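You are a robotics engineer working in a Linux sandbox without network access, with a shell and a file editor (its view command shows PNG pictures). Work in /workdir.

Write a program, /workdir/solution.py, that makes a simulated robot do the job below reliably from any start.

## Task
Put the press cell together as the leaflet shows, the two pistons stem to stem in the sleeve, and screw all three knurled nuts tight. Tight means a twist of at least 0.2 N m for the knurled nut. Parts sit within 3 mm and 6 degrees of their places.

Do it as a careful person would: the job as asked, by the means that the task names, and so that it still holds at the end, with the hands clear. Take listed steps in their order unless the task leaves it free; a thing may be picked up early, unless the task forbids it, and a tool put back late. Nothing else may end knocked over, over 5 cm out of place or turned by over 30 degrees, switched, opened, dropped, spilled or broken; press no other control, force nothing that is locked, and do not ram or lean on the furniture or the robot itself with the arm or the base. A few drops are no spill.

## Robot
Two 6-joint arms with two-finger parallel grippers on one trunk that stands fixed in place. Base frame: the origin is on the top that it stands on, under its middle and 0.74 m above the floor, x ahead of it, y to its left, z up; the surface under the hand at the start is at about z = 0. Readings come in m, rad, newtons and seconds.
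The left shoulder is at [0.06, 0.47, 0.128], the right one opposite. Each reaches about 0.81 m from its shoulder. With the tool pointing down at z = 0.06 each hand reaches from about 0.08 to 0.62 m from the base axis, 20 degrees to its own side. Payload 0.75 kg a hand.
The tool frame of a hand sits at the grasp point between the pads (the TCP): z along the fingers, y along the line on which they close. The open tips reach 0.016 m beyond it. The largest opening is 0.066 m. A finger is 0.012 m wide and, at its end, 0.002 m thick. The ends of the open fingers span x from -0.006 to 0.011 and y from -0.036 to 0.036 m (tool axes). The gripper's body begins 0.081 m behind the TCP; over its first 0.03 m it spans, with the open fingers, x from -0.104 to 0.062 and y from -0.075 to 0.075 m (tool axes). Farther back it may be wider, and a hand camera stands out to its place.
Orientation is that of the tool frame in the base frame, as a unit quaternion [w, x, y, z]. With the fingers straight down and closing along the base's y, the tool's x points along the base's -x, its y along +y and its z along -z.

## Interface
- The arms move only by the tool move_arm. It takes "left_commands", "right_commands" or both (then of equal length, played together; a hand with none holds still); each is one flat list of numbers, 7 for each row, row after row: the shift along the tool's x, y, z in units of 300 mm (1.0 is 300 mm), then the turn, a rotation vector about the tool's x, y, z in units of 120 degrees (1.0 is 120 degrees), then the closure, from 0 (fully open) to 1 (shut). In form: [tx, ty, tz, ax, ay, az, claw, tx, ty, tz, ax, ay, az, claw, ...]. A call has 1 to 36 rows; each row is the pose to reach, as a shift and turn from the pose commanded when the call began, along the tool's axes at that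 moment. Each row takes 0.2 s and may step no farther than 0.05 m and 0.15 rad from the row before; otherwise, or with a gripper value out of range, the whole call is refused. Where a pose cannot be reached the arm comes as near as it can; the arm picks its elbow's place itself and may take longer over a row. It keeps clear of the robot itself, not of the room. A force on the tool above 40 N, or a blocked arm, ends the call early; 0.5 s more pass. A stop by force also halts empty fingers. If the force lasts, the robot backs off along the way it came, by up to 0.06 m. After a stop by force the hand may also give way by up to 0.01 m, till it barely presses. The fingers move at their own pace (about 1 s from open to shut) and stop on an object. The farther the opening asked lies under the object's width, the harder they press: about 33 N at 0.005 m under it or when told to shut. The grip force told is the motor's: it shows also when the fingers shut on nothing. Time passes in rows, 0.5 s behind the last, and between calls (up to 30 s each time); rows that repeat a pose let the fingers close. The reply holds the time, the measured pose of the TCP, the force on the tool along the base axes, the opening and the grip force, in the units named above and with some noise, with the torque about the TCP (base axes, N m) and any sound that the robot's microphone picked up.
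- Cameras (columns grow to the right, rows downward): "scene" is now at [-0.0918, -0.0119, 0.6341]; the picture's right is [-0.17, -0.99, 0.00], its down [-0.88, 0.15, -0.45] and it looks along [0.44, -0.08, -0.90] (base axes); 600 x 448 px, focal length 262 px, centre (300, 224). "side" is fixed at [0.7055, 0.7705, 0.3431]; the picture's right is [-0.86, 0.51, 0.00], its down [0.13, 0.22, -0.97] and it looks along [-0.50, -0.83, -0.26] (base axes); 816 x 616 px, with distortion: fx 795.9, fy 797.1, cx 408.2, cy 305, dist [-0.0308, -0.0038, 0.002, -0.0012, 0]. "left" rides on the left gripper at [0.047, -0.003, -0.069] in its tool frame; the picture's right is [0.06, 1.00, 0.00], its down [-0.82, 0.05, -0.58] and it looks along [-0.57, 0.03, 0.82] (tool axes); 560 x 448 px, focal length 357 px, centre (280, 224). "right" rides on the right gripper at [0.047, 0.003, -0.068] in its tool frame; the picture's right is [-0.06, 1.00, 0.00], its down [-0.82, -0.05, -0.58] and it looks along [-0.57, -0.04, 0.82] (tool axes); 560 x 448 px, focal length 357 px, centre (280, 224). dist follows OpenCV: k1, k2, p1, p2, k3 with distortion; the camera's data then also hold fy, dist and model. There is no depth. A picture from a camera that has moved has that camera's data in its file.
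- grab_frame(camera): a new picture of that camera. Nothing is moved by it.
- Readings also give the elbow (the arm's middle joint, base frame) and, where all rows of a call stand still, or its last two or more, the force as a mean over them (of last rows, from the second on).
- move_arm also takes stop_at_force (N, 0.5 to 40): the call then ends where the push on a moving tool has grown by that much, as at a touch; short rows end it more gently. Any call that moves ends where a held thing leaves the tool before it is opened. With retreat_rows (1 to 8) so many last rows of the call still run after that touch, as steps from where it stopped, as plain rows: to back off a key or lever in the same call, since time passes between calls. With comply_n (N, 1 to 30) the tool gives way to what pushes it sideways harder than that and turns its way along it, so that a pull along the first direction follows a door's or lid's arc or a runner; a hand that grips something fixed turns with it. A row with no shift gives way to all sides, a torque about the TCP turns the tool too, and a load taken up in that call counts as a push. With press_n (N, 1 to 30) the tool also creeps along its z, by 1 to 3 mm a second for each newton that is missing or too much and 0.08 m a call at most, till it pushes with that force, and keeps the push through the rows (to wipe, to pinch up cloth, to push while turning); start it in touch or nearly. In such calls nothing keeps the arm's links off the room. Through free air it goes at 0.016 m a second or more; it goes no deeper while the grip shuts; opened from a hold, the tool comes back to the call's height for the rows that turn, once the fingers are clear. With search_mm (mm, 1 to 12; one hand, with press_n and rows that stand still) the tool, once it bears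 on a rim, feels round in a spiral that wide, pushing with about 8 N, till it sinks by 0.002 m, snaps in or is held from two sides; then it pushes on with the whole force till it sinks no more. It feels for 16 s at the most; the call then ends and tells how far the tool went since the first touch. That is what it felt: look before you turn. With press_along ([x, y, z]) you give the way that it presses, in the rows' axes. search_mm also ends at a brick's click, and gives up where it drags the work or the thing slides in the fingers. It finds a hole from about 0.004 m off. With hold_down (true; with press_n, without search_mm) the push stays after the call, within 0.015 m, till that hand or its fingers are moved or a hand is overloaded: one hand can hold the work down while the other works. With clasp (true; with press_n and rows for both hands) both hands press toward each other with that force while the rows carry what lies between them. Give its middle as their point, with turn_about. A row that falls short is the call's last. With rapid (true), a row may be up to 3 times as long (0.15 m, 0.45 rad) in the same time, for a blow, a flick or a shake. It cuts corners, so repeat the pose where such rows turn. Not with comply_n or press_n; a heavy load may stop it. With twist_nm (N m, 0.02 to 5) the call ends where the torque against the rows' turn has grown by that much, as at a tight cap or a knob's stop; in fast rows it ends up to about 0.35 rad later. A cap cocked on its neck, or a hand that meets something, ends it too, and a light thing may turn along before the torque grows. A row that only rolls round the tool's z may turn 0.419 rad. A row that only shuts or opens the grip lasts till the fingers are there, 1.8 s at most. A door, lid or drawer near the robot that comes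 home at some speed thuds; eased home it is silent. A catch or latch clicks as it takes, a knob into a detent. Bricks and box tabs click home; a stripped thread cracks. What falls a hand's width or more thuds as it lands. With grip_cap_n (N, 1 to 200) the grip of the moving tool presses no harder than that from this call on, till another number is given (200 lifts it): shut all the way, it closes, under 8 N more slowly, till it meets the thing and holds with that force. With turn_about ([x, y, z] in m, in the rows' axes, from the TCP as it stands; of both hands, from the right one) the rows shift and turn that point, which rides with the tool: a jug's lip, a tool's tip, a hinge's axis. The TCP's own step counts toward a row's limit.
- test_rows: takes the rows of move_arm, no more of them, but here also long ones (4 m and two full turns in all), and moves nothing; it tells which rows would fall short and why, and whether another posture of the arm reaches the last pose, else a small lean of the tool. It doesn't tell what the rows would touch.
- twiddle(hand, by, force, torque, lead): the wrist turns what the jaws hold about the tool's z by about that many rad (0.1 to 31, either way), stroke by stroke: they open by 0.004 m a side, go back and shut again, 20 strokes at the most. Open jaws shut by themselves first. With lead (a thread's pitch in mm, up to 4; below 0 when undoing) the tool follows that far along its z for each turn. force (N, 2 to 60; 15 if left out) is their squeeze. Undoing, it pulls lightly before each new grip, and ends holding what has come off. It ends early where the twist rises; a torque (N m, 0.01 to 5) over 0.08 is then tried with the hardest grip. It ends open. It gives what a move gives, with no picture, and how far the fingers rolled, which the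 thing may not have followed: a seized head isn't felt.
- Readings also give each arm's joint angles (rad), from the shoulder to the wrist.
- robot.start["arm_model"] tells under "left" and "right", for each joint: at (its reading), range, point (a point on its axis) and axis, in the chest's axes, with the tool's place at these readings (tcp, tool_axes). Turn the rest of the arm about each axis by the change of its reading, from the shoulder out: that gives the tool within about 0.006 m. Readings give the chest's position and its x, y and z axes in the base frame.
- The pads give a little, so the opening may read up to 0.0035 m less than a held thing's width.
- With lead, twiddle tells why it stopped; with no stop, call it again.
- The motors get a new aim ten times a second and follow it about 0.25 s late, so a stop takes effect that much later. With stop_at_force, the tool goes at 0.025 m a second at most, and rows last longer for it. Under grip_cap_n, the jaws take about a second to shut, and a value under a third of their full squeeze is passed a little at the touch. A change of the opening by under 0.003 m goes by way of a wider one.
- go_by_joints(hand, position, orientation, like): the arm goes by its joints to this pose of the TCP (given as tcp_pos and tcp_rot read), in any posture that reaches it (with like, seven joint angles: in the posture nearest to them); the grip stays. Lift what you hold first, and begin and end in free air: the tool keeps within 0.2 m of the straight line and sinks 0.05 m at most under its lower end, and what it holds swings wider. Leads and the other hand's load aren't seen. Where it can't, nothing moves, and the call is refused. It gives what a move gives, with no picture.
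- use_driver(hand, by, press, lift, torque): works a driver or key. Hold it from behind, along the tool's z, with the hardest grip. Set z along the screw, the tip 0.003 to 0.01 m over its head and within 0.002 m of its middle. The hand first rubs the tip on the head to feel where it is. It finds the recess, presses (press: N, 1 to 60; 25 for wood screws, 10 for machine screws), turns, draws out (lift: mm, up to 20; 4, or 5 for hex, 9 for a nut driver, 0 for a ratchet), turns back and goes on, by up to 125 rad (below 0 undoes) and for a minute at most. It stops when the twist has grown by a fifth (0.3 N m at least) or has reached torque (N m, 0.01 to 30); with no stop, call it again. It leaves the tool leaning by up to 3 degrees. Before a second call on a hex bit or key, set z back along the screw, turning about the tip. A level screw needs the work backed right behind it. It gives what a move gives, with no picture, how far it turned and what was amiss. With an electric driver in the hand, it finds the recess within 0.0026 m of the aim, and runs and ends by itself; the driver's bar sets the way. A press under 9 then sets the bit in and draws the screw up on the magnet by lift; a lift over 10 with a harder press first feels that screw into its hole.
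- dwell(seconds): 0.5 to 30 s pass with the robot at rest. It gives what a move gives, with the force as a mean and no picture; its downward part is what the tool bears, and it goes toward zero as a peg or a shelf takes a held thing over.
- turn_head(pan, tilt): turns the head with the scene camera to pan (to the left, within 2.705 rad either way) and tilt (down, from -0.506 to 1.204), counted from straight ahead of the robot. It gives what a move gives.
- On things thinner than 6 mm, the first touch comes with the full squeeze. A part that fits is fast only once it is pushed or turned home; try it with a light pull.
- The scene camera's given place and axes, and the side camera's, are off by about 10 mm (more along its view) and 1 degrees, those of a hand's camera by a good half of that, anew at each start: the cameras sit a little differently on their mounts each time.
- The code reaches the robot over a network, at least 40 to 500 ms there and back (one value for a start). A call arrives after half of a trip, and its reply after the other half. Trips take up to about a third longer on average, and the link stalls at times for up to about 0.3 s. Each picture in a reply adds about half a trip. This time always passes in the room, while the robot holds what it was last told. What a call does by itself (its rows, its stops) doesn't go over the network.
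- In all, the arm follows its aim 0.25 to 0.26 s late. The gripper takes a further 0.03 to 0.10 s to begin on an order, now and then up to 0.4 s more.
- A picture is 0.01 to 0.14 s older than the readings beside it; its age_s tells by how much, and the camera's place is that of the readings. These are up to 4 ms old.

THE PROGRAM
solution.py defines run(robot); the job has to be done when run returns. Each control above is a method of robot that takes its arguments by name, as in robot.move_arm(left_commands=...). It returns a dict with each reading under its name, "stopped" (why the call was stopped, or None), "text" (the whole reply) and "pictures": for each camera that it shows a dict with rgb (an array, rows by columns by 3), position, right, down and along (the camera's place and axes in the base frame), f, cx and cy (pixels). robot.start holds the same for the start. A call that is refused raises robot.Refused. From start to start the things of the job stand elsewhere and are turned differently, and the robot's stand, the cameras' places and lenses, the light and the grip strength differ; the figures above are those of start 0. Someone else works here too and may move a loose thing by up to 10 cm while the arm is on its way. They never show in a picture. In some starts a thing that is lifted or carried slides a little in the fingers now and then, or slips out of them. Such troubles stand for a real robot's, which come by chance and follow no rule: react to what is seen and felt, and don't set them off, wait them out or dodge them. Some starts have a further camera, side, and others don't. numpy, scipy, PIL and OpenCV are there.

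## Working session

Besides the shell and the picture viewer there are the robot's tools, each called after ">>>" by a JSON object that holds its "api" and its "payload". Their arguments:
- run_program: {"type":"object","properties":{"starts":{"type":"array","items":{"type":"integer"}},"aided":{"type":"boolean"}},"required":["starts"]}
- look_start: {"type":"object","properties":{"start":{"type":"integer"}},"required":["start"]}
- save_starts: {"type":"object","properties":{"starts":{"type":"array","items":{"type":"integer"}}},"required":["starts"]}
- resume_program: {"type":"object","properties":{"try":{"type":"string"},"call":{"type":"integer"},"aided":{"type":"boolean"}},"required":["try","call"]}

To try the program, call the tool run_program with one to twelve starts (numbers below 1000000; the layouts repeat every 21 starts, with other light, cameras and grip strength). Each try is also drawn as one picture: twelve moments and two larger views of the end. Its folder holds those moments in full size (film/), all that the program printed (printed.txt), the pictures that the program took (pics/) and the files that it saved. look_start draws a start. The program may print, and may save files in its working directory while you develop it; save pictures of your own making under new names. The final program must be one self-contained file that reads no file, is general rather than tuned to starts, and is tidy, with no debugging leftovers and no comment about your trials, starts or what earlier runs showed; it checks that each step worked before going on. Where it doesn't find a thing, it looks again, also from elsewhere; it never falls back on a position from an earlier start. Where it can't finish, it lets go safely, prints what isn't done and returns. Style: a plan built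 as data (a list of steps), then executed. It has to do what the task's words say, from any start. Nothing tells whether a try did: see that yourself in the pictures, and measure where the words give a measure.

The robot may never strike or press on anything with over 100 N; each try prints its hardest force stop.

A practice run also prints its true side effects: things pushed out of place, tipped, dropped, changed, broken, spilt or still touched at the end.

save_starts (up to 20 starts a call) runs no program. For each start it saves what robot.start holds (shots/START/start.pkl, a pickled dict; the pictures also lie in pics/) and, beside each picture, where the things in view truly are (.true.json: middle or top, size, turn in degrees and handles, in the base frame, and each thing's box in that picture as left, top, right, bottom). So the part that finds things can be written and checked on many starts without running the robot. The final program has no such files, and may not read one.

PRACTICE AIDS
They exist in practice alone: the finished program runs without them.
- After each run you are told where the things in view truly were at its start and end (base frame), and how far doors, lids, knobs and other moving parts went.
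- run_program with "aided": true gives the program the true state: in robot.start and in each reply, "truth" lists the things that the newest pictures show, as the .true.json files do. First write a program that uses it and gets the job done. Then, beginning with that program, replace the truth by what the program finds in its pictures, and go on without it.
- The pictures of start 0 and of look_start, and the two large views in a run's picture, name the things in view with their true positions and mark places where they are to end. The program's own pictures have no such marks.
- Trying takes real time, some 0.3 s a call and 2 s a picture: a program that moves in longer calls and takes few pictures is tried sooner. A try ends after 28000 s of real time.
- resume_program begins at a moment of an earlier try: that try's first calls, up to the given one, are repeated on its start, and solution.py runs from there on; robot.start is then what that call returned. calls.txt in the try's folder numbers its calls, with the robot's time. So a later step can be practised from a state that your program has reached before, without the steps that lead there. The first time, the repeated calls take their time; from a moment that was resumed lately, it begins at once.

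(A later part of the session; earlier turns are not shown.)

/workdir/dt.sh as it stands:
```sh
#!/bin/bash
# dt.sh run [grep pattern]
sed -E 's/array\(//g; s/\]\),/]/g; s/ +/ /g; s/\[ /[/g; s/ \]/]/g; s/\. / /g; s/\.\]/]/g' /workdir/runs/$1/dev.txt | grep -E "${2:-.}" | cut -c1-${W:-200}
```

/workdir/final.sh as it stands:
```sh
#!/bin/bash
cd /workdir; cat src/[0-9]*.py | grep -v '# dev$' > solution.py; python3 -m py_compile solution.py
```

>>> {"api": "run_program", "payload": {"starts": [126,127,131,132,133,134,135], "aided": true}}

```text
start 126: the program ran to its end; ended at 422 s after 186 calls; force stops 0; side effects: none; picture: runs/051_start126/film.png
truly, at the start (base frame, m): press cell base middle [0.256, -0.127, 0.062], turned 60.0 degrees; insulating cup middle [0.11, 0.005, 0.006], turned 88.0 degrees; cell piston middle [0.042, -0.23, 0.018], turned 99.0 degrees; pellet sleeve middle [-0.005, -0.292, 0.02], turned -13.0 degrees; steel jacket middle [0.304, -0.26, 0.015], turned -162.0 degrees; cell piston middle [0.385, 0.025, 0.018], turned 40.0 degrees; insulating cup middle [0.284, 0.0, 0.006], turned 117.0 degrees; three-armed top plate middle [0.147, 0.224, 0.006], turned -88.0 degrees; knurled nut middle [0.325, 0.15, 0.009], turned 78.0 degrees; knurled nut middle [0.04, 0.075, 0.009], turned 115.0 degrees; knurled nut middle [0.22, 0.363, 0.009], turned -88.0 degrees
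truly, at the end (base frame, m): press cell base middle [0.256, -0.127, 0.062], turned 60.0 degrees; insulating cup middle [0.112, 0.003, 0.006], turned 88.0 degrees; cell piston middle [0.042, -0.23, 0.018], turned 99.0 degrees; pellet sleeve middle [-0.006, -0.295, 0.02], turned -13.0 degrees; steel jacket middle [0.302, -0.263, 0.015], turned -166.0 degrees; cell piston middle [0.385, 0.027, 0.018], turned 41.0 degrees; insulating cup middle [0.284, 0.0, 0.006], turned 117.0 degrees; three-armed top plate middle [0.147, 0.224, 0.006], turned -88.0 degrees; knurled nut middle [0.327, 0.15, 0.009], turned 81.0 degrees; knurled nut middle [0.04, 0.075, 0.009], turned 115.0 degrees; knurled nut middle [0.22, 0.363, 0.009], turned -88.0 degrees; leaflet middle [-0.17, -0.043, 0.133], turned 89.0 degrees

start 127: the program ran to its end; ended at 356 s after 166 calls; force stops 0; side effects: none; picture: runs/051_start127/film.png
truly, at the start (base frame, m): press cell base middle [0.066, -0.228, 0.062], turned 172.0 degrees; insulating cup middle [-0.043, -0.096, 0.006], turned 26.0 degrees; cell piston middle [0.196, -0.031, 0.018], turned 10.0 degrees; pellet sleeve middle [0.058, 0.131, 0.02], turned -142.0 degrees; steel jacket middle [0.181, 0.119, 0.015], turned -87.0 degrees; cell piston middle [0.134, -0.133, 0.018], turned -109.0 degrees; insulating cup middle [0.297, -0.062, 0.006], turned -81.0 degrees; three-armed top plate middle [0.38, -0.138, 0.006], turned -154.0 degrees; knurled nut middle [0.486, -0.059, 0.009], turned 136.0 degrees; knurled nut middle [0.215, -0.163, 0.009], turned 165.0 degrees; knurled nut middle [0.364, -0.361, 0.009], turned 13.0 degrees; leaflet middle [0.384, 0.194, 0.133], turned -39.0 degrees
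truly, at the end (base frame, m): press cell base middle [0.066, -0.228, 0.062], turned 172.0 degrees; insulating cup middle [-0.043, -0.096, 0.006], turned 26.0 degrees; cell piston middle [0.18, -0.039, 0.018], turned -2.0 degrees; pellet sleeve middle [-0.205, 0.353, 0.012], turned -140.0 degrees; steel jacket middle [0.181, 0.118, 0.015], turned -86.0 degrees; cell piston middle [0.134, -0.133, 0.018], turned -109.0 degrees; insulating cup middle [0.297, -0.062, 0.006], turned -78.0 degrees; three-armed top plate middle [0.38, -0.138, 0.006], turned -154.0 degrees; knurled nut middle [0.487, -0.058, 0.009], turned 136.0 degrees; knurled nut middle [0.215, -0.163, 0.009], turned 165.0 degrees; knurled nut middle [0.364, -0.361, 0.009], turned 13.0 degrees; leaflet middle [0.384, 0.194, 0.133], turned -39.0 degrees

start 131: the program ran to its end; ended at 345 s after 173 calls; force stops 0; side effects: none; picture: runs/051_start131/film.png
truly, at the start (base frame, m): press cell base middle [0.078, -0.113, 0.062], turned -110.0 degrees; insulating cup middle [0.202, -0.184, 0.006], turned 34.0 degrees; cell piston middle [0.212, -0.08, 0.018], turned -91.0 degrees; pellet sleeve middle [0.112, 0.1, 0.02], turned 145.0 degrees; steel jacket middle [0.245, 0.23, 0.015], turned 25.0 degrees; cell piston middle [0.56, -0.339, 0.018], turned -46.0 degrees; insulating cup middle [0.334, -0.25, 0.006], turned -44.0 degrees; three-armed top plate middle [0.407, -0.184, 0.006], turned 55.0 degrees; knurled nut middle [0.274, -0.425, 0.009], turned -114.0 degrees; knurled nut middle [0.447, -0.349, 0.009], turned 21.0 degrees; knurled nut middle [0.354, -0.436, 0.009], turned -129.0 degrees; leaflet middle [0.481, 0.05, 0.133], turned -55.0 degrees
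truly, at the end (base frame, m): press cell base middle [0.078, -0.113, 0.062], turned -110.0 degrees; insulating cup middle [0.202, -0.184, 0.006], turned 34.0 degrees; cell piston middle [0.213, -0.078, 0.018], turned -102.0 degrees; pellet sleeve middle [0.113, 0.1, 0.02], turned 147.0 degrees; steel jacket middle [0.243, 0.23, 0.015], turned 30.0 degrees; cell piston middle [0.56, -0.339, 0.018], turned -46.0 degrees; insulating cup middle [0.334, -0.252, 0.006], turned -38.0 degrees; three-armed top plate middle [0.407, -0.184, 0.006], turned 55.0 degrees; knurled nut middle [0.274, -0.425, 0.009], turned -114.0 degrees; knurled nut middle [0.446, -0.349, 0.009], turned 13.0 degrees; knurled nut middle [0.354, -0.436, 0.009], turned -129.0 degrees; leaflet middle [0.481, 0.05, 0.133], turned -55.0 degrees

start 132: the program ran to its end; ended at 366 s after 149 calls; force stops 0; side effects: none; picture: runs/051_start132/film.png
truly, at the start (base frame, m): press cell base middle [0.237, -0.376, 0.062], turned 100.0 degrees; insulating cup middle [0.268, 0.123, 0.006], turned 23.0 degrees; cell piston middle [0.169, -0.075, 0.018], turned -55.0 degrees; pellet sleeve middle [0.16, -0.235, 0.02], turned 78.0 degrees; steel jacket middle [0.186, -0.01, 0.015], turned -157.0 degrees; cell piston middle [0.278, -0.1, 0.018], turned -31.0 degrees; insulating cup middle [0.405, -0.195, 0.006], turned -30.0 degrees; three-armed top plate middle [0.573, -0.342, 0.006], turned 22.0 degrees; knurled nut middle [0.377, -0.103, 0.009], turned 137.0 degrees; knurled nut middle [0.402, -0.42, 0.009], turned -125.0 degrees; knurled nut middle [0.361, -0.477, 0.009], turned -1.0 degrees
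truly, at the end (base frame, m): press cell base middle [0.237, -0.376, 0.062], turned 100.0 degrees; insulating cup middle [0.268, 0.123, 0.006], turned 23.0 degrees; cell piston middle [0.169, -0.075, 0.018], turned -55.0 degrees; pellet sleeve middle [0.16, -0.236, 0.02], turned 76.0 degrees; steel jacket middle [0.235, -0.074, 0.015], turned -163.0 degrees; cell piston middle [0.265, -0.11, 0.018], turned 4.0 degrees; insulating cup middle [0.405, -0.195, 0.006], turned -35.0 degrees; three-armed top plate middle [0.573, -0.342, 0.006], turned 22.0 degrees; knurled nut middle [0.377, -0.103, 0.009], turned 137.0 degrees; knurled nut middle [0.401, -0.42, 0.009], turned -122.0 degrees; knurled nut middle [0.361, -0.477, 0.009], turned -1.0 degrees; leaflet middle [0.546, 0.032, 0.133], turned -38.0 degrees

start 133: the program ran to its end; ended at 406 s after 185 calls; force stops 0; side effects: none; picture: runs/051_start133/film.png
truly, at the start (base frame, m): press cell base middle [0.27, -0.044, 0.062], turned -77.0 degrees; insulating cup middle [0.171, 0.199, 0.006], turned 61.0 degrees; cell piston middle [0.115, -0.131, 0.018], turned -36.0 degrees; pellet sleeve middle [0.103, -0.03, 0.02], turned 162.0 degrees; steel jacket middle [0.124, 0.038, 0.015], turned -70.0 degrees; cell piston middle [0.437, -0.132, 0.018], turned -154.0 degrees; insulating cup middle [0.202, -0.153, 0.006], turned -49.0 degrees; three-armed top plate middle [0.189, -0.297, 0.006], turned 160.0 degrees; knurled nut middle [0.366, -0.174, 0.009], turned 55.0 degrees; knurled nut middle [0.358, -0.296, 0.009], turned -95.0 degrees; knurled nut middle [0.478, -0.327, 0.009], turned -163.0 degrees; leaflet middle [0.463, 0.057, 0.133], turned -41.0 degrees
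truly, at the end (base frame, m): press cell base middle [0.27, -0.044, 0.062], turned -77.0 degrees; insulating cup middle [0.171, 0.199, 0.006], turned 61.0 degrees; cell piston middle [0.116, -0.128, 0.018], turned -40.0 degrees; pellet sleeve middle [0.103, -0.025, 0.02], turned 165.0 degrees; steel jacket middle [0.123, 0.039, 0.015], turned -70.0 degrees; cell piston middle [0.437, -0.132, 0.018], turned -154.0 degrees; insulating cup middle [0.202, -0.15, 0.006], turned -47.0 degrees; three-armed top plate middle [0.189, -0.297, 0.006], turned 160.0 degrees; knurled nut middle [0.364, -0.176, 0.009], turned 60.0 degrees; knurled nut middle [0.358, -0.296, 0.009], turned -95.0 degrees; knurled nut middle [0.478, -0.327, 0.009], turned -163.0 degrees; leaflet middle [0.463, 0.057, 0.133], turned -41.0 degrees

start 134: the program ran to its end; ended at 440 s after 192 calls; force stops 0; side effects: none; picture: runs/051_start134/film.png
truly, at the start (base frame, m): press cell base middle [0.46, 0.25, 0.062], turned -76.0 degrees; insulating cup middle [0.489, -0.03, 0.006], turned -103.0 degrees; cell piston middle [0.223, 0.181, 0.018], turned -35.0 degrees; pellet sleeve middle [0.24, 0.014, 0.02], turned 117.0 degrees; steel jacket middle [0.179, -0.076, 0.015], turned 87.0 degrees; cell piston middle [0.516, -0.243, 0.018], turned -6.0 degrees; insulating cup middle [0.374, -0.243, 0.006], turned -55.0 degrees; three-armed top plate middle [0.499, -0.543, 0.006], turned -150.0 degrees; knurled nut middle [0.253, -0.241, 0.009], turned 99.0 degrees; knurled nut middle [0.507, -0.296, 0.009], turned 66.0 degrees; knurled nut middle [0.11, -0.27, 0.009], turned 105.0 degrees; leaflet middle [0.724, -0.104, 0.133], turned -89.0 degrees
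truly, at the end (base frame, m): press cell base middle [0.46, 0.25, 0.062], turned -76.0 degrees; insulating cup middle [0.489, -0.03, 0.006], turned -103.0 degrees; cell piston middle [0.227, 0.181, 0.018], turned -28.0 degrees; pellet sleeve middle [0.241, 0.013, 0.02], turned 109.0 degrees; steel jacket middle [0.183, -0.076, 0.015], turned 87.0 degrees; cell piston middle [0.516, -0.243, 0.018], turned -6.0 degrees; insulating cup middle [0.372, -0.267, 0.006], turned -58.0 degrees; three-armed top plate middle [0.499, -0.543, 0.006], turned -150.0 degrees; knurled nut middle [0.251, -0.242, 0.009], turned 102.0 degrees; knurled nut middle [0.507, -0.296, 0.009], turned 66.0 degrees; knurled nut middle [0.11, -0.27, 0.009], turned 105.0 degrees

start 135: the program ran to its end; ended at 376 s after 175 calls; force stops 0; side effects: none; picture: runs/051_start135/film.png
truly, at the start (base frame, m): press cell base middle [0.137, -0.114, 0.062], turned 50.0 degrees; insulating cup middle [-0.022, 0.228, 0.006], turned -16.0 degrees; cell piston middle [0.284, -0.034, 0.018], turned -154.0 degrees; pellet sleeve middle [0.097, 0.269, 0.02], turned 131.0 degrees; steel jacket middle [0.147, 0.028, 0.015], turned -62.0 degrees; cell piston middle [0.49, -0.213, 0.018], turned -130.0 degrees; insulating cup middle [0.201, -0.219, 0.006], turned -73.0 degrees; three-armed top plate middle [0.375, -0.35, 0.006], turned -125.0 degrees; knurled nut middle [0.419, -0.174, 0.009], turned 90.0 degrees; knurled nut middle [0.303, -0.157, 0.009], turned 108.0 degrees; knurled nut middle [0.47, -0.151, 0.009], turned 8.0 degrees; leaflet middle [0.44, 0.123, 0.133], turned -42.0 degrees
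truly, at the end (base frame, m): press cell base middle [0.137, -0.114, 0.062], turned 50.0 degrees; insulating cup middle [-0.021, 0.23, 0.006], turned -16.0 degrees; cell piston middle [0.283, -0.033, 0.018], turned -154.0 degrees; pellet sleeve middle [0.099, 0.271, 0.02], turned 133.0 degrees; steel jacket middle [0.149, 0.03, 0.015], turned -61.0 degrees; cell piston middle [0.49, -0.213, 0.018], turned -130.0 degrees; insulating cup middle [0.201, -0.219, 0.006], turned -73.0 degrees; three-armed top plate middle [0.375, -0.35, 0.006], turned -125.0 degrees; knurled nut middle [0.419, -0.174, 0.009], turned 90.0 degrees; knurled nut middle [0.303, -0.156, 0.009], turned 85.0 degrees; knurled nut middle [0.47, -0.151, 0.009], turned 8.0 degrees; leaflet middle [0.44, 0.123, 0.133], turned -42.0 degrees
```

```bash
cd /workdir; for s in 126 127 131 132 133 134 135; do echo == $s; W=150 ./dt.sh 051_start$s 'EDGE.*(DONE|FAILED)|Error|Trouble|TROUBLE|found plate'; done; W=170 ./dt.sh 051_start134 | grep -A8 "EDGE cup.*begin"
```

```text
== 126
[58 150s] found plate [139.1 225.2 5.9] tilt 0 pla1:0.85/242 pla1:0.85/242 ([147., 224., 6] 0, -88.0)
[99 239s] EDGE cup z0 lean-25 L5 DONE [114.4 4.4 6] ([112., 3., 6] 0, 88.0)
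[122 279s] EDGE nut z0 lean-25 L9 DONE [329 152.5 9] ([327., 150., 9] 0, 81.0)
[143 327s] EDGE jacket z0 lean30 L5 DONE [305.4 -260.4 15] ([302., -263., 15] 0, -166.0)
[165 376s] EDGE piston z1 lean-25 L9 DONE [388 29.5 18] ([385., 27., 18] 0, 41.0)
[186 422s] EDGE sleeve z0 lean-25 L9 DONE [-1 -294.8 20] ([-6., -295., 20] 0, -13.0)
== 127
[57 140s] found plate [375.5 -129.6 6.1] tilt 0 pla1:0.80/203 pla1:0.79/199 ([380., -138., 6] 0, -154.0)
[93 211s] EDGE cup z1 lean-25 L5 DONE [296.5 -61.8 6] ([297., -62., 6] 180, -78.0)
[117 255s] EDGE nut z0 lean-25 L9 DONE [486.8 -58.8 9] ([487., -58., 9] 0, 136.0)
[139 299s] EDGE jacket z0 lean-25 L5 DONE [181.1 117.5 15] ([181., 118., 15] 0, -86.0)
[151 320s] EDGE piston z1 lean-25 L9 FAILED the fingers did not close on the piston as expected
[164 351s] EDGE sleeve z0 lean-25 L9 FAILED the left arm was stopped in row 16 (left hand): the held thing left the tool; the commanded pose is now th
== 131
[57 142s] found plate [410.5 -191.6 5.6] tilt 0 pla1:0.74/145 pla1:0.74/144 ([407., -184., 6] 0, 55.0)
[90 198s] EDGE cup z1 lean-25 L9 DONE [327.6 -254.4 6] ([334., -252., 6] 180, -38.0)
[111 230s] EDGE nut z0 lean-25 L9 DONE [438.8 -351.5 9] ([446., -349., 9] 0, 13.0)
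[131 270s] EDGE jacket z0 lean-25 L9 DONE [238.3 229.7 15] ([243., 230., 15] 0, 30.0)
[153 310s] EDGE piston z1 lean-25 L9 DONE [207.1 -79.1 18] ([213., -78., 18] 0, -102.0)
[173 345s] EDGE sleeve z0 lean-25 L9 DONE [108.9 100.4 20] ([113., 100., 20] 0, 147.0)
== 132
[63 172s] found plate [572.1 -367 6] tilt 0 pla1:0.83/219 pla1:0.83/219 ([573., -342., 6] 0, 22.0)
[89 231s] EDGE cup z1 lean-25 L5 DONE [402.8 -207.7 6] ([405., -195., 6] 180, -35.0)
[109 268s] EDGE nut z0 lean-25 L9 DONE [394.4 -431.9 9] ([401., -420., 9] 0, -122.0)
[114 283s] EDGE jacket z0 lean30 L5 FAILED the jacket is not where it was seen last
[127 316s] EDGE piston z1 lean-25 L9 FAILED the fingers did not close on the piston as expected
[149 365s] EDGE sleeve z0 lean-25 L9 DONE [157 -243.2 20] ([160., -236., 20] 0, 76.0)
== 133
[66 167s] found plate [195 -284.3 6.3] tilt 0 pla1:0.81/222 ([189., -297., 6] 0, 160.0)
[98 235s] EDGE cup z1 lean-25 L9 DONE [202.3 -146.7 6] ([202., -150., 6] 180, -47.0)
[123 282s] EDGE nut z0 lean-25 L9 DONE [365.6 -171 9] ([364., -176., 9] 0, 60.0)
[146 330s] EDGE jacket z0 lean-25 L5 DONE [121.5 42.1 15] ([123., 39., 15] 0, -70.0)
[165 368s] EDGE piston z1 lean-25 L9 DONE [115.4 -125.8 18] ([116., -128., 18] 0, -40.0)
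[185 405s] EDGE sleeve z0 lean-25 L9 DONE [102.1 -22.9 20] ([103., -25., 20] 0, 165.0)
== 134
[74 188s] found plate [495.7 -538.2 5.6] tilt 0 pla1:0.77/196 ([499., -543., 6] 0, -150.0)
[104 264s] EDGE cup z1 lean-25 L5 FAILED the right arm was stopped in row 13 (right hand): the held thing left the tool; the commanded pose is now the
[126 304s] EDGE nut z0 lean-25 L9 DONE [254.3 -244.2 9] ([251., -242., 9] 0, 102.0)
[149 353s] EDGE jacket z0 lean-25 L5 DONE [186.1 -78 15] ([183., -76., 15] 0, 87.0)
[171 397s] EDGE piston z1 lean-25 L9 DONE [232.7 178.5 18] ([227., 181., 18] 0, -28.0)
[192 440s] EDGE sleeve z0 lean-25 L9 DONE [245.1 10.9 20] ([241., 13., 20] 0, 109.0)
== 135
[67 169s] found plate [355.8 -345.6 5.9] tilt 0 pla1:0.84/236 ([375., -350., 6] 0, -125.0)
[93 218s] EDGE cup z0 lean-25 L5 DONE [-31.1 230 6] ([-21., 230., 6] 0, -16.0)
[116 264s] EDGE nut z0 lean-25 L9 DONE [294 -154.7 9] ([303., -156., 9] 0, 85.0)
[134 299s] EDGE jacket z0 lean-25 L9 DONE [139.9 29.9 15] ([149., 30., 15] 0, -61.0)
[155 342s] EDGE piston z1 lean-25 L9 DONE [272.9 -33 18] ([283., -33., 18] 0, -154.0)
[175 376s] EDGE sleeve z0 lean-25 L9 DONE [89.2 270.8 20] ([99., 271., 20] 0, 133.0)
[90 232s] EDGE cup z1 lean-25 L5 begin
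[92 238s] sight cup 0.79 126 [0.4 0.2 0.1] [377 -246.4 6] ([374., -243., 6] 180, -55.0)
[92 238s] hollow 0.006 
[94 242s] sight cup 0.73 146 [-0.2 0.1 0.1] [376.8 -246.3 6.1] ([374., -243., 6] 180, -55.0)
[94 242s] hollow 0.005 
[98 251s] at grasp [0.8 0.2 0.4]
[99 251s] sight cup 0.89 199 [0.4 -0.1 -0.7] [377.2 -246.3 5.3] ([374., -243., 6] 180, -55.0)
[99 251s] hollow 0.005 
[102 255s] hold cup 0.87 166 [0 0 0.2 -0 0 0] loose 0.87 [-0.1 0 0.3 -0 0.9 0] w 38.4
```

```bash
cd /workdir; ./final.sh; awk 'length>120' solution.py | wc -l; grep -n -E "log\(|true_of|truth|PX\.|# dev|open\(|pickle|traceback" solution.py; python3 -m pyflakes solution.py 2>/dev/null | head; wc -l solution.py; cp solution.py /tmp/final_052.py; rm -rf /tmp/src_052; cp -r src /tmp/src_052; diff /tmp/final_048.py solution.py
```

```text
0
601:    red, green, blue = np.moveaxis(np.log(tone + 1.0), -1, 0)
891:    tone = np.log(cv2.remap(picture.tone, pixels.reshape(15, -1, 2)[shown], None, cv2.INTER_LINEAR).mean(2))
2179 solution.py
602c602
<     plain = np.abs(green - (red + blue) / 2) < 0.045
---
>     plain = np.abs(green - (red + blue) / 2 - 0.015) < 0.055    # the table itself is a trace green
1210a1211
> MAKESHIFT = 10                                  # the least cost of a grip that is too loose for seating a part
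1226,1228c1227,1229
<     grips = [Grip(inv(pose(turn(1, 0 if upper else np.pi), z * MM * UP) @ leaning(lean * DEG, reach * MM, tip)),
<                   width * MM, abs(lean) / 40 + (deepest - reach) / 5)
<              for z, upper, reach, width in ZONES[kind] for lean in LEANS]
---
>     zones = [(pose(turn(1, 0 if upper else np.pi), z * MM * UP), *sizes) for z, upper, *sizes in ZONES[kind]]
>     grips = [Grip(inv(end @ leaning(lean * DEG, reach * MM, tip)), width * MM, abs(lean) / 40 + (deepest - reach) / 5)
>              for end, reach, width in zones for lean in LEANS]
1232,1233c1233,1237
<         grips += [Grip(inv(flank @ pose(turn(2, way)) @ leaning(0.0, 11 * MM)), shape.height, 2.0)
<                   for way in (0, np.pi)]
---
>         grips += [Grip(inv(flank @ pose(turn(2, way)) @ leaning(0.0, reach * MM)), shape.height, cost)
>                   for reach, cost in ((11, 2.0), (5, MAKESHIFT)) for way in (0, np.pi)]
>     for lean, short in ((30, 5), (-25, 5), (-25, 9)):           # a grip short of its middle gets it out of a corner
>         grips += [Grip(inv(end @ shifted(leaning(lean * DEG, reach * MM), [-np.sign(lean) * short * MM, 0, 0])),
>                        width * MM, MAKESHIFT + short) for end, reach, width in zones]
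1272c1276
<     if not len(T):
---
>     if not len(T) or (in_cell and grip.cost >= MAKESHIFT):
2017a2022
>         self.reckon()
```

>>> {"api": "run_program", "payload": {"starts": [215,216,217,218,219,220,221,222,223,227,231,233]}}

```text
start 215: the program ran to its end; ended at 1190 s after 566 calls; force stops 0; side effects: none; picture: runs/052_start215/film.png
truly, at the start (base frame, m): press cell base middle [0.078, -0.113, 0.062], turned -110.0 degrees; insulating cup middle [0.202, -0.184, 0.006], turned 34.0 degrees; cell piston middle [0.212, -0.08, 0.018], turned -91.0 degrees; pellet sleeve middle [0.112, 0.1, 0.02], turned 145.0 degrees; steel jacket middle [0.245, 0.23, 0.015], turned 25.0 degrees; cell piston middle [0.56, -0.339, 0.018], turned -46.0 degrees; insulating cup middle [0.334, -0.25, 0.006], turned -44.0 degrees; three-armed top plate middle [0.407, -0.184, 0.006], turned 55.0 degrees; knurled nut middle [0.274, -0.425, 0.009], turned -114.0 degrees; knurled nut middle [0.447, -0.349, 0.009], turned 21.0 degrees; knurled nut middle [0.354, -0.436, 0.009], turned -129.0 degrees
truly, at the end (base frame, m): press cell base middle [0.075, -0.116, 0.062], turned -115.0 degrees; insulating cup middle [0.075, -0.116, 0.02], turned 132.0 degrees; cell piston middle [0.075, -0.116, 0.04], turned -58.0 degrees; pellet sleeve middle [0.075, -0.116, 0.056], turned -56.0 degrees; steel jacket middle [0.075, -0.116, 0.051], turned -123.0 degrees; cell piston middle [0.075, -0.116, 0.076], turned 33.0 degrees; insulating cup middle [0.075, -0.116, 0.096], turned 11.0 degrees; three-armed top plate middle [0.075, -0.105, 0.108], turned 5.0 degrees; knurled nut middle [0.04, -0.142, 0.123], turned 109.0 degrees; knurled nut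 middle [0.071, -0.072, 0.123], turned 101.0 degrees; knurled nut middle [0.115, -0.134, 0.123], turned 88.0 degrees
lower cup, open side up, in the ring
lower piston, stem up, in the cup
sleeve over the stem
jacket over the sleeve
upper piston, stem down, in the sleeve
upper cup, open side down, on the piston
top plate over the three posts
nut 1 screwed tight
nut 2 screwed tight
nut 3 screwed tight

start 216: the program ran to its end; ended at 1142 s after 509 calls; force stops 0; side effects: none; picture: runs/052_start216/film.png
truly, at the start (base frame, m): press cell base middle [0.236, -0.376, 0.062], turned 100.0 degrees; insulating cup middle [0.268, 0.123, 0.006], turned 23.0 degrees; cell piston middle [0.169, -0.075, 0.018], turned -55.0 degrees; pellet sleeve middle [0.16, -0.235, 0.02], turned 78.0 degrees; steel jacket middle [0.186, -0.01, 0.015], turned -157.0 degrees; cell piston middle [0.278, -0.1, 0.018], turned -31.0 degrees; insulating cup middle [0.405, -0.195, 0.006], turned -30.0 degrees; three-armed top plate middle [0.573, -0.342, 0.006], turned 22.0 degrees; knurled nut middle [0.377, -0.103, 0.009], turned 137.0 degrees; knurled nut middle [0.402, -0.42, 0.009], turned -125.0 degrees; knurled nut middle [0.361, -0.477, 0.009], turned -1.0 degrees
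truly, at the end (base frame, m): press cell base middle [0.233, -0.379, 0.062], turned 97.0 degrees; insulating cup middle [0.233, -0.38, 0.02], turned 105.0 degrees; cell piston middle [0.234, -0.38, 0.04], turned -59.0 degrees; pellet sleeve middle [0.233, -0.38, 0.056], turned 68.0 degrees; steel jacket middle [0.234, -0.381, 0.051], turned 179.0 degrees; cell piston middle [0.234, -0.38, 0.076], turned -169.0 degrees; insulating cup middle [0.234, -0.38, 0.096], turned -2.0 degrees; three-armed top plate middle [0.237, -0.37, 0.108], turned -23.0 degrees; knurled nut middle [0.25, -0.339, 0.123], turned -93.0 degrees; knurled nut middle [0.26, -0.414, 0.123], turned 34.0 degrees; knurled nut middle [0.189, -0.385, 0.123], turned 174.0 degrees
lower cup, open side up, in the ring
lower piston, stem up, in the cup
sleeve over the stem
jacket over the sleeve
upper piston, stem down, in the sleeve
upper cup, open side down, on the piston
top plate over the three posts
nut 1 screwed tight
nut 2 screwed tight
nut 3 screwed tight

start 217: the program ran to its end; ended at 1110 s after 552 calls; force stops 0; side effects: none; picture: runs/052_start217/film.png
truly, at the start (base frame, m): press cell base middle [0.27, -0.044, 0.062], turned -77.0 degrees; insulating cup middle [0.171, 0.199, 0.006], turned 61.0 degrees; cell piston middle [0.115, -0.131, 0.018], turned -36.0 degrees; pellet sleeve middle [0.103, -0.03, 0.02], turned 162.0 degrees; steel jacket middle [0.124, 0.038, 0.015], turned -70.0 degrees; cell piston middle [0.437, -0.132, 0.018], turned -154.0 degrees; insulating cup middle [0.202, -0.153, 0.006], turned -49.0 degrees; three-armed top plate middle [0.189, -0.297, 0.006], turned 160.0 degrees; knurled nut middle [0.366, -0.174, 0.009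], turned 55.0 degrees; knurled nut middle [0.358, -0.296, 0.009], turned -95.0 degrees; knurled nut middle [0.478, -0.327, 0.009], turned -163.0 degrees; leaflet middle [0.463, 0.057, 0.133], turned -41.0 degrees
truly, at the end (base frame, m): press cell base middle [0.268, -0.047, 0.062], turned -77.0 degrees; insulating cup middle [0.268, -0.046, 0.02], turned 110.0 degrees; cell piston middle [0.268, -0.047, 0.04], turned -105.0 degrees; pellet sleeve middle [0.268, -0.047, 0.056], turned 108.0 degrees; steel jacket middle [0.268, -0.047, 0.051], turned 141.0 degrees; cell piston middle [0.268, -0.047, 0.076], turned 160.0 degrees; insulating cup middle [0.268, -0.047, 0.096], turned -179.0 degrees; three-armed top plate middle [0.265, -0.056, 0.108], turned 162.0 degrees; knurled nut middle [0.254, -0.088, 0.123], turned -143.0 degrees; knurled nut middle [0.238, -0.014, 0.123], turned 94.0 degrees; knurled nut middle [0.311, -0.037, 0.123], turned 19.0 degrees
lower cup, open side up, in the ring
lower piston, stem up, in the cup
sleeve over the stem
jacket over the sleeve
upper piston, stem down, in the sleeve
upper cup, open side down, on the piston
top plate over the three posts
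nut 1 screwed tight
nut 2 screwed tight
nut 3 screwed tight

start 218: the program ran to its end; ended at 1481 s after 629 calls; force stops 0; side effects: none; picture: runs/052_start218/film.png
truly, at the start (base frame, m): press cell base middle [0.46, 0.25, 0.062], turned -76.0 degrees; insulating cup middle [0.489, -0.03, 0.006], turned -103.0 degrees; cell piston middle [0.223, 0.181, 0.018], turned -35.0 degrees; pellet sleeve middle [0.24, 0.014, 0.02], turned 117.0 degrees; steel jacket middle [0.179, -0.076, 0.015], turned 87.0 degrees; cell piston middle [0.516, -0.243, 0.018], turned -6.0 degrees; insulating cup middle [0.374, -0.243, 0.006], turned -55.0 degrees; three-armed top plate middle [0.499, -0.543, 0.006], turned -150.0 degrees; knurled nut middle [0.253, -0.241, 0.009], turned 99.0 degrees; knurled nut middle [0.507, -0.296, 0.009], turned 66.0 degrees; knurled nut middle [0.11, -0.27, 0.009], turned 105.0 degrees
truly, at the end (base frame, m): press cell base middle [0.455, 0.251, 0.062], turned -79.0 degrees; insulating cup middle [0.456, 0.251, 0.02], turned -34.0 degrees; cell piston middle [0.456, 0.251, 0.04], turned 32.0 degrees; pellet sleeve middle [0.456, 0.251, 0.056], turned -96.0 degrees; steel jacket middle [0.456, 0.251, 0.051], turned -60.0 degrees; cell piston middle [0.456, 0.25, 0.076], turned -12.0 degrees; insulating cup middle [0.457, 0.25, 0.096], turned 1.0 degrees; three-armed top plate middle [0.465, 0.253, 0.108], turned -79.0 degrees; knurled nut middle [0.441, 0.209, 0.123], turned -66.0 degrees; knurled nut middle [0.427, 0.284, 0.123], turned -54.0 degrees; knurled nut middle [0.499, 0.259, 0.123], turned -70.0 degrees
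lower cup, open side up, in the ring
lower piston, stem up, in the cup
sleeve over the stem
jacket over the sleeve
upper piston, stem down, in the sleeve
upper cup, open side down, on the piston
top plate over the three posts
nut 1 screwed tight
nut 2 screwed tight
nut 3 screwed tight

start 219: the simulator could not run this start; take another

start 220: the program ran to its end; ended at 1297 s after 554 calls; force stops 0; side effects: none; picture: runs/052_start220/film.png
truly, at the start (base frame, m): press cell base middle [0.175, -0.191, 0.062], turned -49.0 degrees; insulating cup middle [0.219, -0.064, 0.006], turned -45.0 degrees; cell piston middle [0.102, 0.004, 0.018], turned 101.0 degrees; pellet sleeve middle [0.308, 0.021, 0.02], turned -127.0 degrees; steel jacket middle [0.004, 0.111, 0.015], turned -154.0 degrees; cell piston middle [0.161, 0.06, 0.018], turned 42.0 degrees; insulating cup middle [0.35, -0.223, 0.006], turned -55.0 degrees; three-armed top plate middle [0.27, -0.357, 0.006], turned 81.0 degrees; knurled nut middle [0.595, -0.107, 0.009], turned 49.0 degrees; knurled nut middle [0.421, -0.09, 0.009], turned -34.0 degrees; knurled nut middle [0.379, -0.148, 0.009], turned -177.0 degrees; leaflet middle [0.41, 0.172, 0.133], turned -43.0 degrees
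truly, at the end (base frame, m): press cell base middle [0.167, -0.191, 0.062], turned -55.0 degrees; insulating cup middle [0.167, -0.191, 0.02], turned 121.0 degrees; cell piston middle [0.167, -0.191, 0.04], turned 49.0 degrees; pellet sleeve middle [0.167, -0.191, 0.056], turned 83.0 degrees; steel jacket middle [0.167, -0.192, 0.051], turned -1.0 degrees; cell piston middle [0.166, -0.192, 0.076], turned -30.0 degrees; insulating cup middle [0.166, -0.191, 0.096], turned -63.0 degrees; three-armed top plate middle [0.168, -0.202, 0.108], turned -175.0 degrees; knurled nut middle [0.203, -0.166, 0.123], turned 50.0 degrees; knurled nut middle [0.171, -0.235, 0.123], turned 114.0 degrees; knurled nut middle [0.127, -0.172, 0.123], turned -10.0 degrees; leaflet middle [0.41, 0.172, 0.133], turned -43.0 degrees
lower cup, open side up, in the ring
lower piston, stem up, in the cup
sleeve over the stem
jacket over the sleeve
upper piston, stem down, in the sleeve
upper cup, open side down, on the piston
top plate over the three posts
nut 1 screwed tight
nut 2 screwed tight
nut 3 screwed tight
  the base is not where it was seen last

start 221: the program ran to its end; ended at 1208 s after 552 calls; force stops 0; side effects: none; picture: runs/052_start221/film.png
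truly, at the start (base frame, m): press cell base middle [0.262, 0.129, 0.062], turned 174.0 degrees; insulating cup middle [0.199, -0.077, 0.006], turned -11.0 degrees; cell piston middle [0.147, -0.328, 0.018], turned -145.0 degrees; pellet sleeve middle [0.09, -0.042, 0.02], turned 55.0 degrees; steel jacket middle [0.031, -0.226, 0.015], turned 63.0 degrees; cell piston middle [0.0, 0.25, 0.018], turned -81.0 degrees; insulating cup middle [0.155, 0.19, 0.006], turned 93.0 degrees; three-armed top plate middle [-0.056, 0.167, 0.006], turned -179.0 degrees; knurled nut middle [0.089, 0.193, 0.009], turned 144.0 degrees; knurled nut middle [0.09, 0.092, 0.009], turned 50.0 degrees; knurled nut middle [0.174, 0.26, 0.009], turned -77.0 degrees
truly, at the end (base frame, m): press cell base middle [0.252, 0.14, 0.062], turned -178.0 degrees; insulating cup middle [0.252, 0.14, 0.02], turned 36.0 degrees; cell piston middle [0.252, 0.14, 0.076], turned 141.0 degrees; pellet sleeve middle [0.253, 0.14, 0.056], turned -38.0 degrees; steel jacket middle [0.253, 0.139, 0.051], turned 45.0 degrees; cell piston middle [0.253, 0.14, 0.04], turned -56.0 degrees; insulating cup middle [0.253, 0.14, 0.096], turned 126.0 degrees; three-armed top plate middle [0.26, 0.146, 0.108], turned -58.0 degrees; knurled nut middle [0.213, 0.16, 0.123], turned -36.0 degrees; knurled nut middle [0.289, 0.163, 0.123], turned -133.0 degrees; knurled nut middle [0.254, 0.096, 0.123], turned 114.0 degrees
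lower cup, open side up, in the ring
lower piston, stem up, in the cup
sleeve over the stem
jacket over the sleeve
upper piston, stem down, in the sleeve
upper cup, open side down, on the piston
top plate over the three posts
nut 1 screwed tight
nut 2 screwed tight
nut 3 screwed tight

start 222: the program ran to its end; ended at 1974 s after 732 calls; force stops 0; side effects: none; picture: runs/052_start222/film.png
truly, at the start (base frame, m): press cell base middle [0.382, 0.048, 0.062], turned -89.0 degrees; insulating cup middle [0.128, 0.001, 0.006], turned -180.0 degrees; cell piston middle [0.225, -0.063, 0.018], turned 178.0 degrees; pellet sleeve middle [0.401, -0.14, 0.02], turned 64.0 degrees; steel jacket middle [0.152, 0.058, 0.015], turned -89.0 degrees; cell piston middle [0.037, -0.323, 0.018], turned -120.0 degrees; insulating cup middle [0.233, -0.354, 0.006], turned -124.0 degrees; three-armed top plate middle [0.209, -0.596, 0.006], turned -149.0 degrees; knurled nut middle [0.299, -0.277, 0.009], turned 141.0 degrees; knurled nut middle [0.41, -0.375, 0.009], turned 178.0 degrees; knurled nut middle [0.089, -0.204, 0.009], turned 156.0 degrees; leaflet middle [0.552, -0.147, 0.133], turned -89.0 degrees
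truly, at the end (base frame, m): press cell base middle [0.369, 0.048, 0.062], turned -101.0 degrees; insulating cup middle [0.369, 0.049, 0.02], turned 164.0 degrees; cell piston middle [0.369, 0.049, 0.04], turned -161.0 degrees; pellet sleeve middle [0.369, 0.048, 0.056], turned -165.0 degrees; steel jacket middle [0.369, 0.048, 0.051], turned -136.0 degrees; cell piston middle [0.369, 0.048, 0.076], turned -37.0 degrees; insulating cup middle [0.369, 0.048, 0.096], turned 79.0 degrees; three-armed top plate middle [0.363, 0.041, 0.108], turned 139.0 degrees; knurled nut middle [0.34, 0.015, 0.123], turned -26.0 degrees; knurled nut middle [0.412, 0.04, 0.123], turned 53.0 degrees; knurled nut middle [0.355, 0.09, 0.123], turned -86.0 degrees
lower cup, open side up, in the ring
lower piston, stem up, in the cup
sleeve over the stem
jacket over the sleeve
upper piston, stem down, in the sleeve
upper cup, open side down, on the piston
top plate over the three posts
nut 1 screwed tight
nut 2 screwed tight
nut 3 screwed tight

start 223: the program ran to its end; ended at 1200 s after 554 calls; force stops 0; side effects: none; picture: runs/052_start223/film.png
truly, at the start (base frame, m): press cell base middle [0.199, -0.026, 0.062], turned -172.0 degrees; insulating cup middle [0.02, 0.138, 0.006], turned 63.0 degrees; cell piston middle [0.07, -0.161, 0.018], turned -175.0 degrees; pellet sleeve middle [0.237, -0.156, 0.02], turned -37.0 degrees; steel jacket middle [0.131, 0.138, 0.015], turned 128.0 degrees; cell piston middle [0.284, -0.295, 0.018], turned 151.0 degrees; insulating cup middle [0.397, -0.204, 0.006], turned -75.0 degrees; three-armed top plate middle [0.139, -0.281, 0.006], turned -106.0 degrees; knurled nut middle [0.377, -0.429, 0.009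], turned -140.0 degrees; knurled nut middle [0.588, -0.308, 0.009], turned 155.0 degrees; knurled nut middle [0.329, -0.153, 0.009], turned 47.0 degrees; leaflet middle [0.478, 0.03, 0.133], turned -55.0 degrees
truly, at the end (base frame, m): press cell base middle [0.195, -0.027, 0.062], turned -173.0 degrees; insulating cup middle [0.195, -0.026, 0.02], turned 125.0 degrees; cell piston middle [0.196, -0.026, 0.04], turned -94.0 degrees; pellet sleeve middle [0.195, -0.026, 0.056], turned -74.0 degrees; steel jacket middle [0.195, -0.026, 0.051], turned 23.0 degrees; cell piston middle [0.196, -0.027, 0.076], turned 10.0 degrees; insulating cup middle [0.195, -0.027, 0.096], turned -103.0 degrees; three-armed top plate middle [0.204, -0.02, 0.108], turned -53.0 degrees; knurled nut middle [0.155, -0.01, 0.123], turned 75.0 degrees; knurled nut middle [0.23, 0.0, 0.123], turned -9.0 degrees; knurled nut middle [0.201, -0.071, 0.123], turned -147.0 degrees
lower cup, open side up, in the ring
lower piston, stem up, in the cup
  the piston is not where it was seen last
sleeve over the stem
jacket over the sleeve
upper piston, stem down, in the sleeve
upper cup, open side down, on the piston
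top plate over the three posts
nut 1 screwed tight
nut 2 screwed tight
nut 3 screwed tight

start 227: the program ran to its end; ended at 1138 s after 524 calls; force stops 0; side effects: none; picture: runs/052_start227/film.png
truly, at the start (base frame, m): press cell base middle [0.096, -0.139, 0.062], turned 89.0 degrees; insulating cup middle [0.145, -0.357, 0.006], turned 114.0 degrees; cell piston middle [0.121, -0.265, 0.018], turned -59.0 degrees; pellet sleeve middle [-0.023, -0.252, 0.02], turned 79.0 degrees; steel jacket middle [0.259, -0.189, 0.015], turned -129.0 degrees; cell piston middle [0.176, 0.158, 0.018], turned -151.0 degrees; insulating cup middle [0.302, -0.113, 0.006], turned 108.0 degrees; three-armed top plate middle [0.328, 0.148, 0.006], turned 168.0 degrees; knurled nut middle [0.16, 0.282, 0.009], turned 179.0 degrees; knurled nut middle [0.193, -0.074, 0.009], turned -165.0 degrees; knurled nut middle [0.38, -0.064, 0.009], turned -16.0 degrees
truly, at the end (base frame, m): press cell base middle [0.092, -0.143, 0.062], turned 88.0 degrees; insulating cup middle [0.092, -0.143, 0.02], turned 29.0 degrees; cell piston middle [0.092, -0.143, 0.04], turned -64.0 degrees; pellet sleeve middle [0.092, -0.144, 0.056], turned 27.0 degrees; steel jacket middle [0.092, -0.144, 0.051], turned -125.0 degrees; cell piston middle [0.092, -0.144, 0.076], turned 114.0 degrees; insulating cup middle [0.092, -0.143, 0.096], turned 106.0 degrees; three-armed top plate middle [0.096, -0.153, 0.108], turned -152.0 degrees; knurled nut middle [0.115, -0.106, 0.123], turned -27.0 degrees; knurled nut middle [0.113, -0.182, 0.123], turned -13.0 degrees; knurled nut middle [0.048, -0.142, 0.123], turned 170.0 degrees
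lower cup, open side up, in the ring
lower piston, stem up, in the cup
sleeve over the stem
jacket over the sleeve
upper piston, stem down, in the sleeve
upper cup, open side down, on the piston
top plate over the three posts
nut 1 screwed tight
nut 2 screwed tight
nut 3 screwed tight

start 231: the program ran to its end; ended at 1467 s after 597 calls; force stops 0; side effects: none; picture: runs/052_start231/film.png
truly, at the start (base frame, m): press cell base middle [0.256, -0.127, 0.062], turned 60.0 degrees; insulating cup middle [0.11, 0.005, 0.006], turned 88.0 degrees; cell piston middle [0.042, -0.23, 0.018], turned 99.0 degrees; pellet sleeve middle [-0.005, -0.292, 0.02], turned -13.0 degrees; steel jacket middle [0.304, -0.26, 0.015], turned -162.0 degrees; cell piston middle [0.385, 0.025, 0.018], turned 40.0 degrees; insulating cup middle [0.284, 0.0, 0.006], turned 117.0 degrees; three-armed top plate middle [0.147, 0.224, 0.006], turned -88.0 degrees; knurled nut middle [0.325, 0.15, 0.009], turned 78.0 degrees; knurled nut middle [0.04, 0.075, 0.009], turned 115.0 degrees; knurled nut middle [0.22, 0.363, 0.009], turned -88.0 degrees
truly, at the end (base frame, m): press cell base middle [0.255, -0.132, 0.062], turned 59.0 degrees; insulating cup middle [0.255, -0.131, 0.02], turned 77.0 degrees; cell piston middle [0.255, -0.131, 0.04], turned 30.0 degrees; pellet sleeve middle [0.255, -0.131, 0.056], turned -94.0 degrees; steel jacket middle [0.255, -0.131, 0.051], turned -173.0 degrees; cell piston middle [0.255, -0.132, 0.076], turned -86.0 degrees; insulating cup middle [0.255, -0.131, 0.096], turned 132.0 degrees; three-armed top plate middle [0.255, -0.142, 0.108], turned 178.0 degrees; knurled nut middle [0.217, -0.109, 0.123],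 turned -157.0 degrees; knurled nut middle [0.293, -0.111, 0.123], turned -106.0 degrees; knurled nut middle [0.254, -0.176, 0.123], turned 8.0 degrees
lower cup, open side up, in the ring
lower piston, stem up, in the cup
sleeve over the stem
jacket over the sleeve
upper piston, stem down, in the sleeve
upper cup, open side down, on the piston
  the cup is not where it was seen last
top plate over the three posts
nut 1 screwed tight
nut 2 screwed tight
nut 3 screwed tight

start 233: the program ran to its end; ended at 1221 s after 551 calls; force stops 0; side effects: none; picture: runs/052_start233/film.png
truly, at the start (base frame, m): press cell base middle [0.162, -0.064, 0.062], turned 117.0 degrees; insulating cup middle [0.402, 0.13, 0.006], turned 133.0 degrees; cell piston middle [0.341, 0.305, 0.018], turned 127.0 degrees; pellet sleeve middle [0.451, 0.026, 0.02], turned 15.0 degrees; steel jacket middle [0.219, 0.166, 0.015], turned -112.0 degrees; cell piston middle [0.391, -0.413, 0.018], turned 152.0 degrees; insulating cup middle [0.236, -0.251, 0.006], turned -127.0 degrees; three-armed top plate middle [0.349, -0.544, 0.006], turned 176.0 degrees; knurled nut middle [0.343, -0.149, 0.009], turned 118.0 degrees; knurled nut middle [0.199, -0.412, 0.009], turned 124.0 degrees; knurled nut middle [0.41, -0.309, 0.009], turned 46.0 degrees; leaflet middle [0.606, -0.158, 0.133], turned -86.0 degrees
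truly, at the end (base frame, m): press cell base middle [0.162, -0.072, 0.062], turned 114.0 degrees; insulating cup middle [0.162, -0.072, 0.02], turned 74.0 degrees; cell piston middle [0.162, -0.071, 0.076], turned 175.0 degrees; pellet sleeve middle [0.162, -0.071, 0.056], turned -142.0 degrees; steel jacket middle [0.162, -0.071, 0.051], turned 36.0 degrees; cell piston middle [0.162, -0.071, 0.04], turned -130.0 degrees; insulating cup middle [0.162, -0.071, 0.096], turned -95.0 degrees; three-armed top plate middle [0.17, -0.077, 0.108], turned -125.0 degrees; knurled nut middle [0.198, -0.097, 0.123], turned -81.0 degrees; knurled nut middle [0.166, -0.028, 0.123], turned -82.0 degrees; knurled nut middle [0.122, -0.09, 0.123], turned -117.0 degrees
lower cup, open side up, in the ring
lower piston, stem up, in the cup
sleeve over the stem
jacket over the sleeve
upper piston, stem down, in the sleeve
upper cup, open side down, on the piston
top plate over the three posts
nut 1 screwed tight
nut 2 screwed tight
nut 3 screwed tight
```

```bash
cd /workdir; cat endchk.py | head -30; ls runs/052_start220/film | tr '\n' ' '; echo; tail -105 runs/052_start220/calls.txt | awk '{printf "%s:%s:%s ",$1,$2,substr($4,1,4)}'; echo; ls runs/052_start220/pics | grep png | tail -22 | tr '\n' ' '; python3 - <<'E'
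import cv2,glob,numpy as np,os
ims=[]
for d in sorted(glob.glob('/workdir/runs/052_start*')):
    f=[x for x in sorted(glob.glob(d+'/pics/*.png')) if 'left' in x or 'right' in x]
    if len(f)<10: continue
    a=cv2.resize(cv2.imread(f[-1]),(420,336),interpolation=cv2.INTER_AREA); a=(255*(a/255.)**.8).astype(np.uint8); cv2.putText(a,d[-3:],(4,18),0,.7,(0,255,255),2); ims.append(a)
while len(ims)%4: ims.append(ims[0]*0)
cv2.imwrite('/workdir/v/a.png',np.vstack([np.hstack(ims[i:i+4]) for i in range(0,len(ims),4)]))
E
```

```text
import json,glob,sys,numpy as np
for d in sorted(glob.glob(f'/workdir/runs/{sys.argv[1]}_*')):
    L=[json.loads(l) for l in open(d+'/log.jsonl')]
    T=[l['truth'] for l in L if l.get('truth')][-1]
    print(d[-8:],' '.join('%s%d/%d'%(t['name'].split()[-1][:3],t['centre'][2]*1e3+.5,t['tilt']) for t in sorted(T,key=lambda t:t['centre'][2]) if t['name']!='leaflet'),[l.split()[-1] for l in open(d+'/dev.txt') if 'TIGHT' in l])
00_0s.png 01_48s.png 02_100s.png 03_144s.png 04_195s.png 05_313s.png 06_438s.png 07_673s.png 08_788s.png 09_926s.png 10_1147s.png 11_1297s.png 
450:1064.1:grab 451:1068.0:move 452:1071.2:move 453:1071.5:grab 454:1075.4:move 455:1077.9:move 456:1088.7:move 457:1090.7:move 458:1091.9:move 459:1093.6:move 460:1098.5:move 461:1098.8:grab 462:1104.6:move 463:1106.2:move 464:1112.7:move 465:1113.9:move 466:1115.0:move 467:1119.9:move 468:1120.2:grab 469:1125.1:move 470:1126.3:move 471:1131.2:move 472:1132.4:move 473:1133.6:move 474:1138.4:move 475:1138.7:grab 476:1141.5:move 477:1146.9:move 478:1148.1:move 479:1149.3:move 480:1154.1:move 481:1154.4:grab 482:1157.2:move 483:1162.4:move 484:1163.6:move 485:1165.2:move 486:1170.1:move 487:1170.4:grab 488:1173.1:move 489:1177.9:move 490:1179.1:move 491:1180.7:move 492:1185.6:move 493:1185.9:grab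 494:1189.1:move 495:1190.3:move 496:1197.2:move 497:1198.3:go_b 498:1199.5:move 499:1200.7:move 500:1202.7:move 501:1203.7:move 502:1204.7:move 503:1205.8:move 504:1206.8:move 505:1208.0:move 506:1209.0:move 507:1211.0:move 508:1211.3:grab 509:1214.2:move 510:1215.2:move 511:1216.2:move 512:1217.2:move 513:1218.2:move 514:1219.3:move 515:1220.5:move 516:1222.1:move 517:1224.0:move 518:1227.0:move 519:1227.3:grab 520:1232.8:move 521:1234.1:turn 522:1234.3:grab 523:1241.5:move 524:1243.7:move 525:1244.0:grab 526:1245.6:move 527:1246.8:move 528:1248.0:move 529:1251.3:move 530:1251.5:grab 531:1257.7:move 532:1258.9:move 533:1259.9:go_b 534:1261.1:move 535:1262.8:move 536:1264.4:move 537:1265.4:move 538:1266.4:move 539:1267.4:move 540:1268.7:move 541:1269.9:move 542:1270.9:move 543:1272.7:move 544:1273.0:grab 545:1278.0:move 546:1279.0:move 547:1280.0:move 548:1281.2:move 549:1282.3:move 550:1284.0:move 551:1285.9:move 552:1289.3:move 553:1289.7:grab 554:1297.0:move 
480_right.png 484_right.png 486_right.png 493_right.png 495_right.png 497_right.png 500_right.png 502_right.png 505_right.png 514_right.png 521_right.png 528_right.png 535_right.png 541_right.png 547_right.png 563_right.png 574_right.png 577_scene.png 580_right.png 585_right.png 599_right.png 608_right.png 
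```

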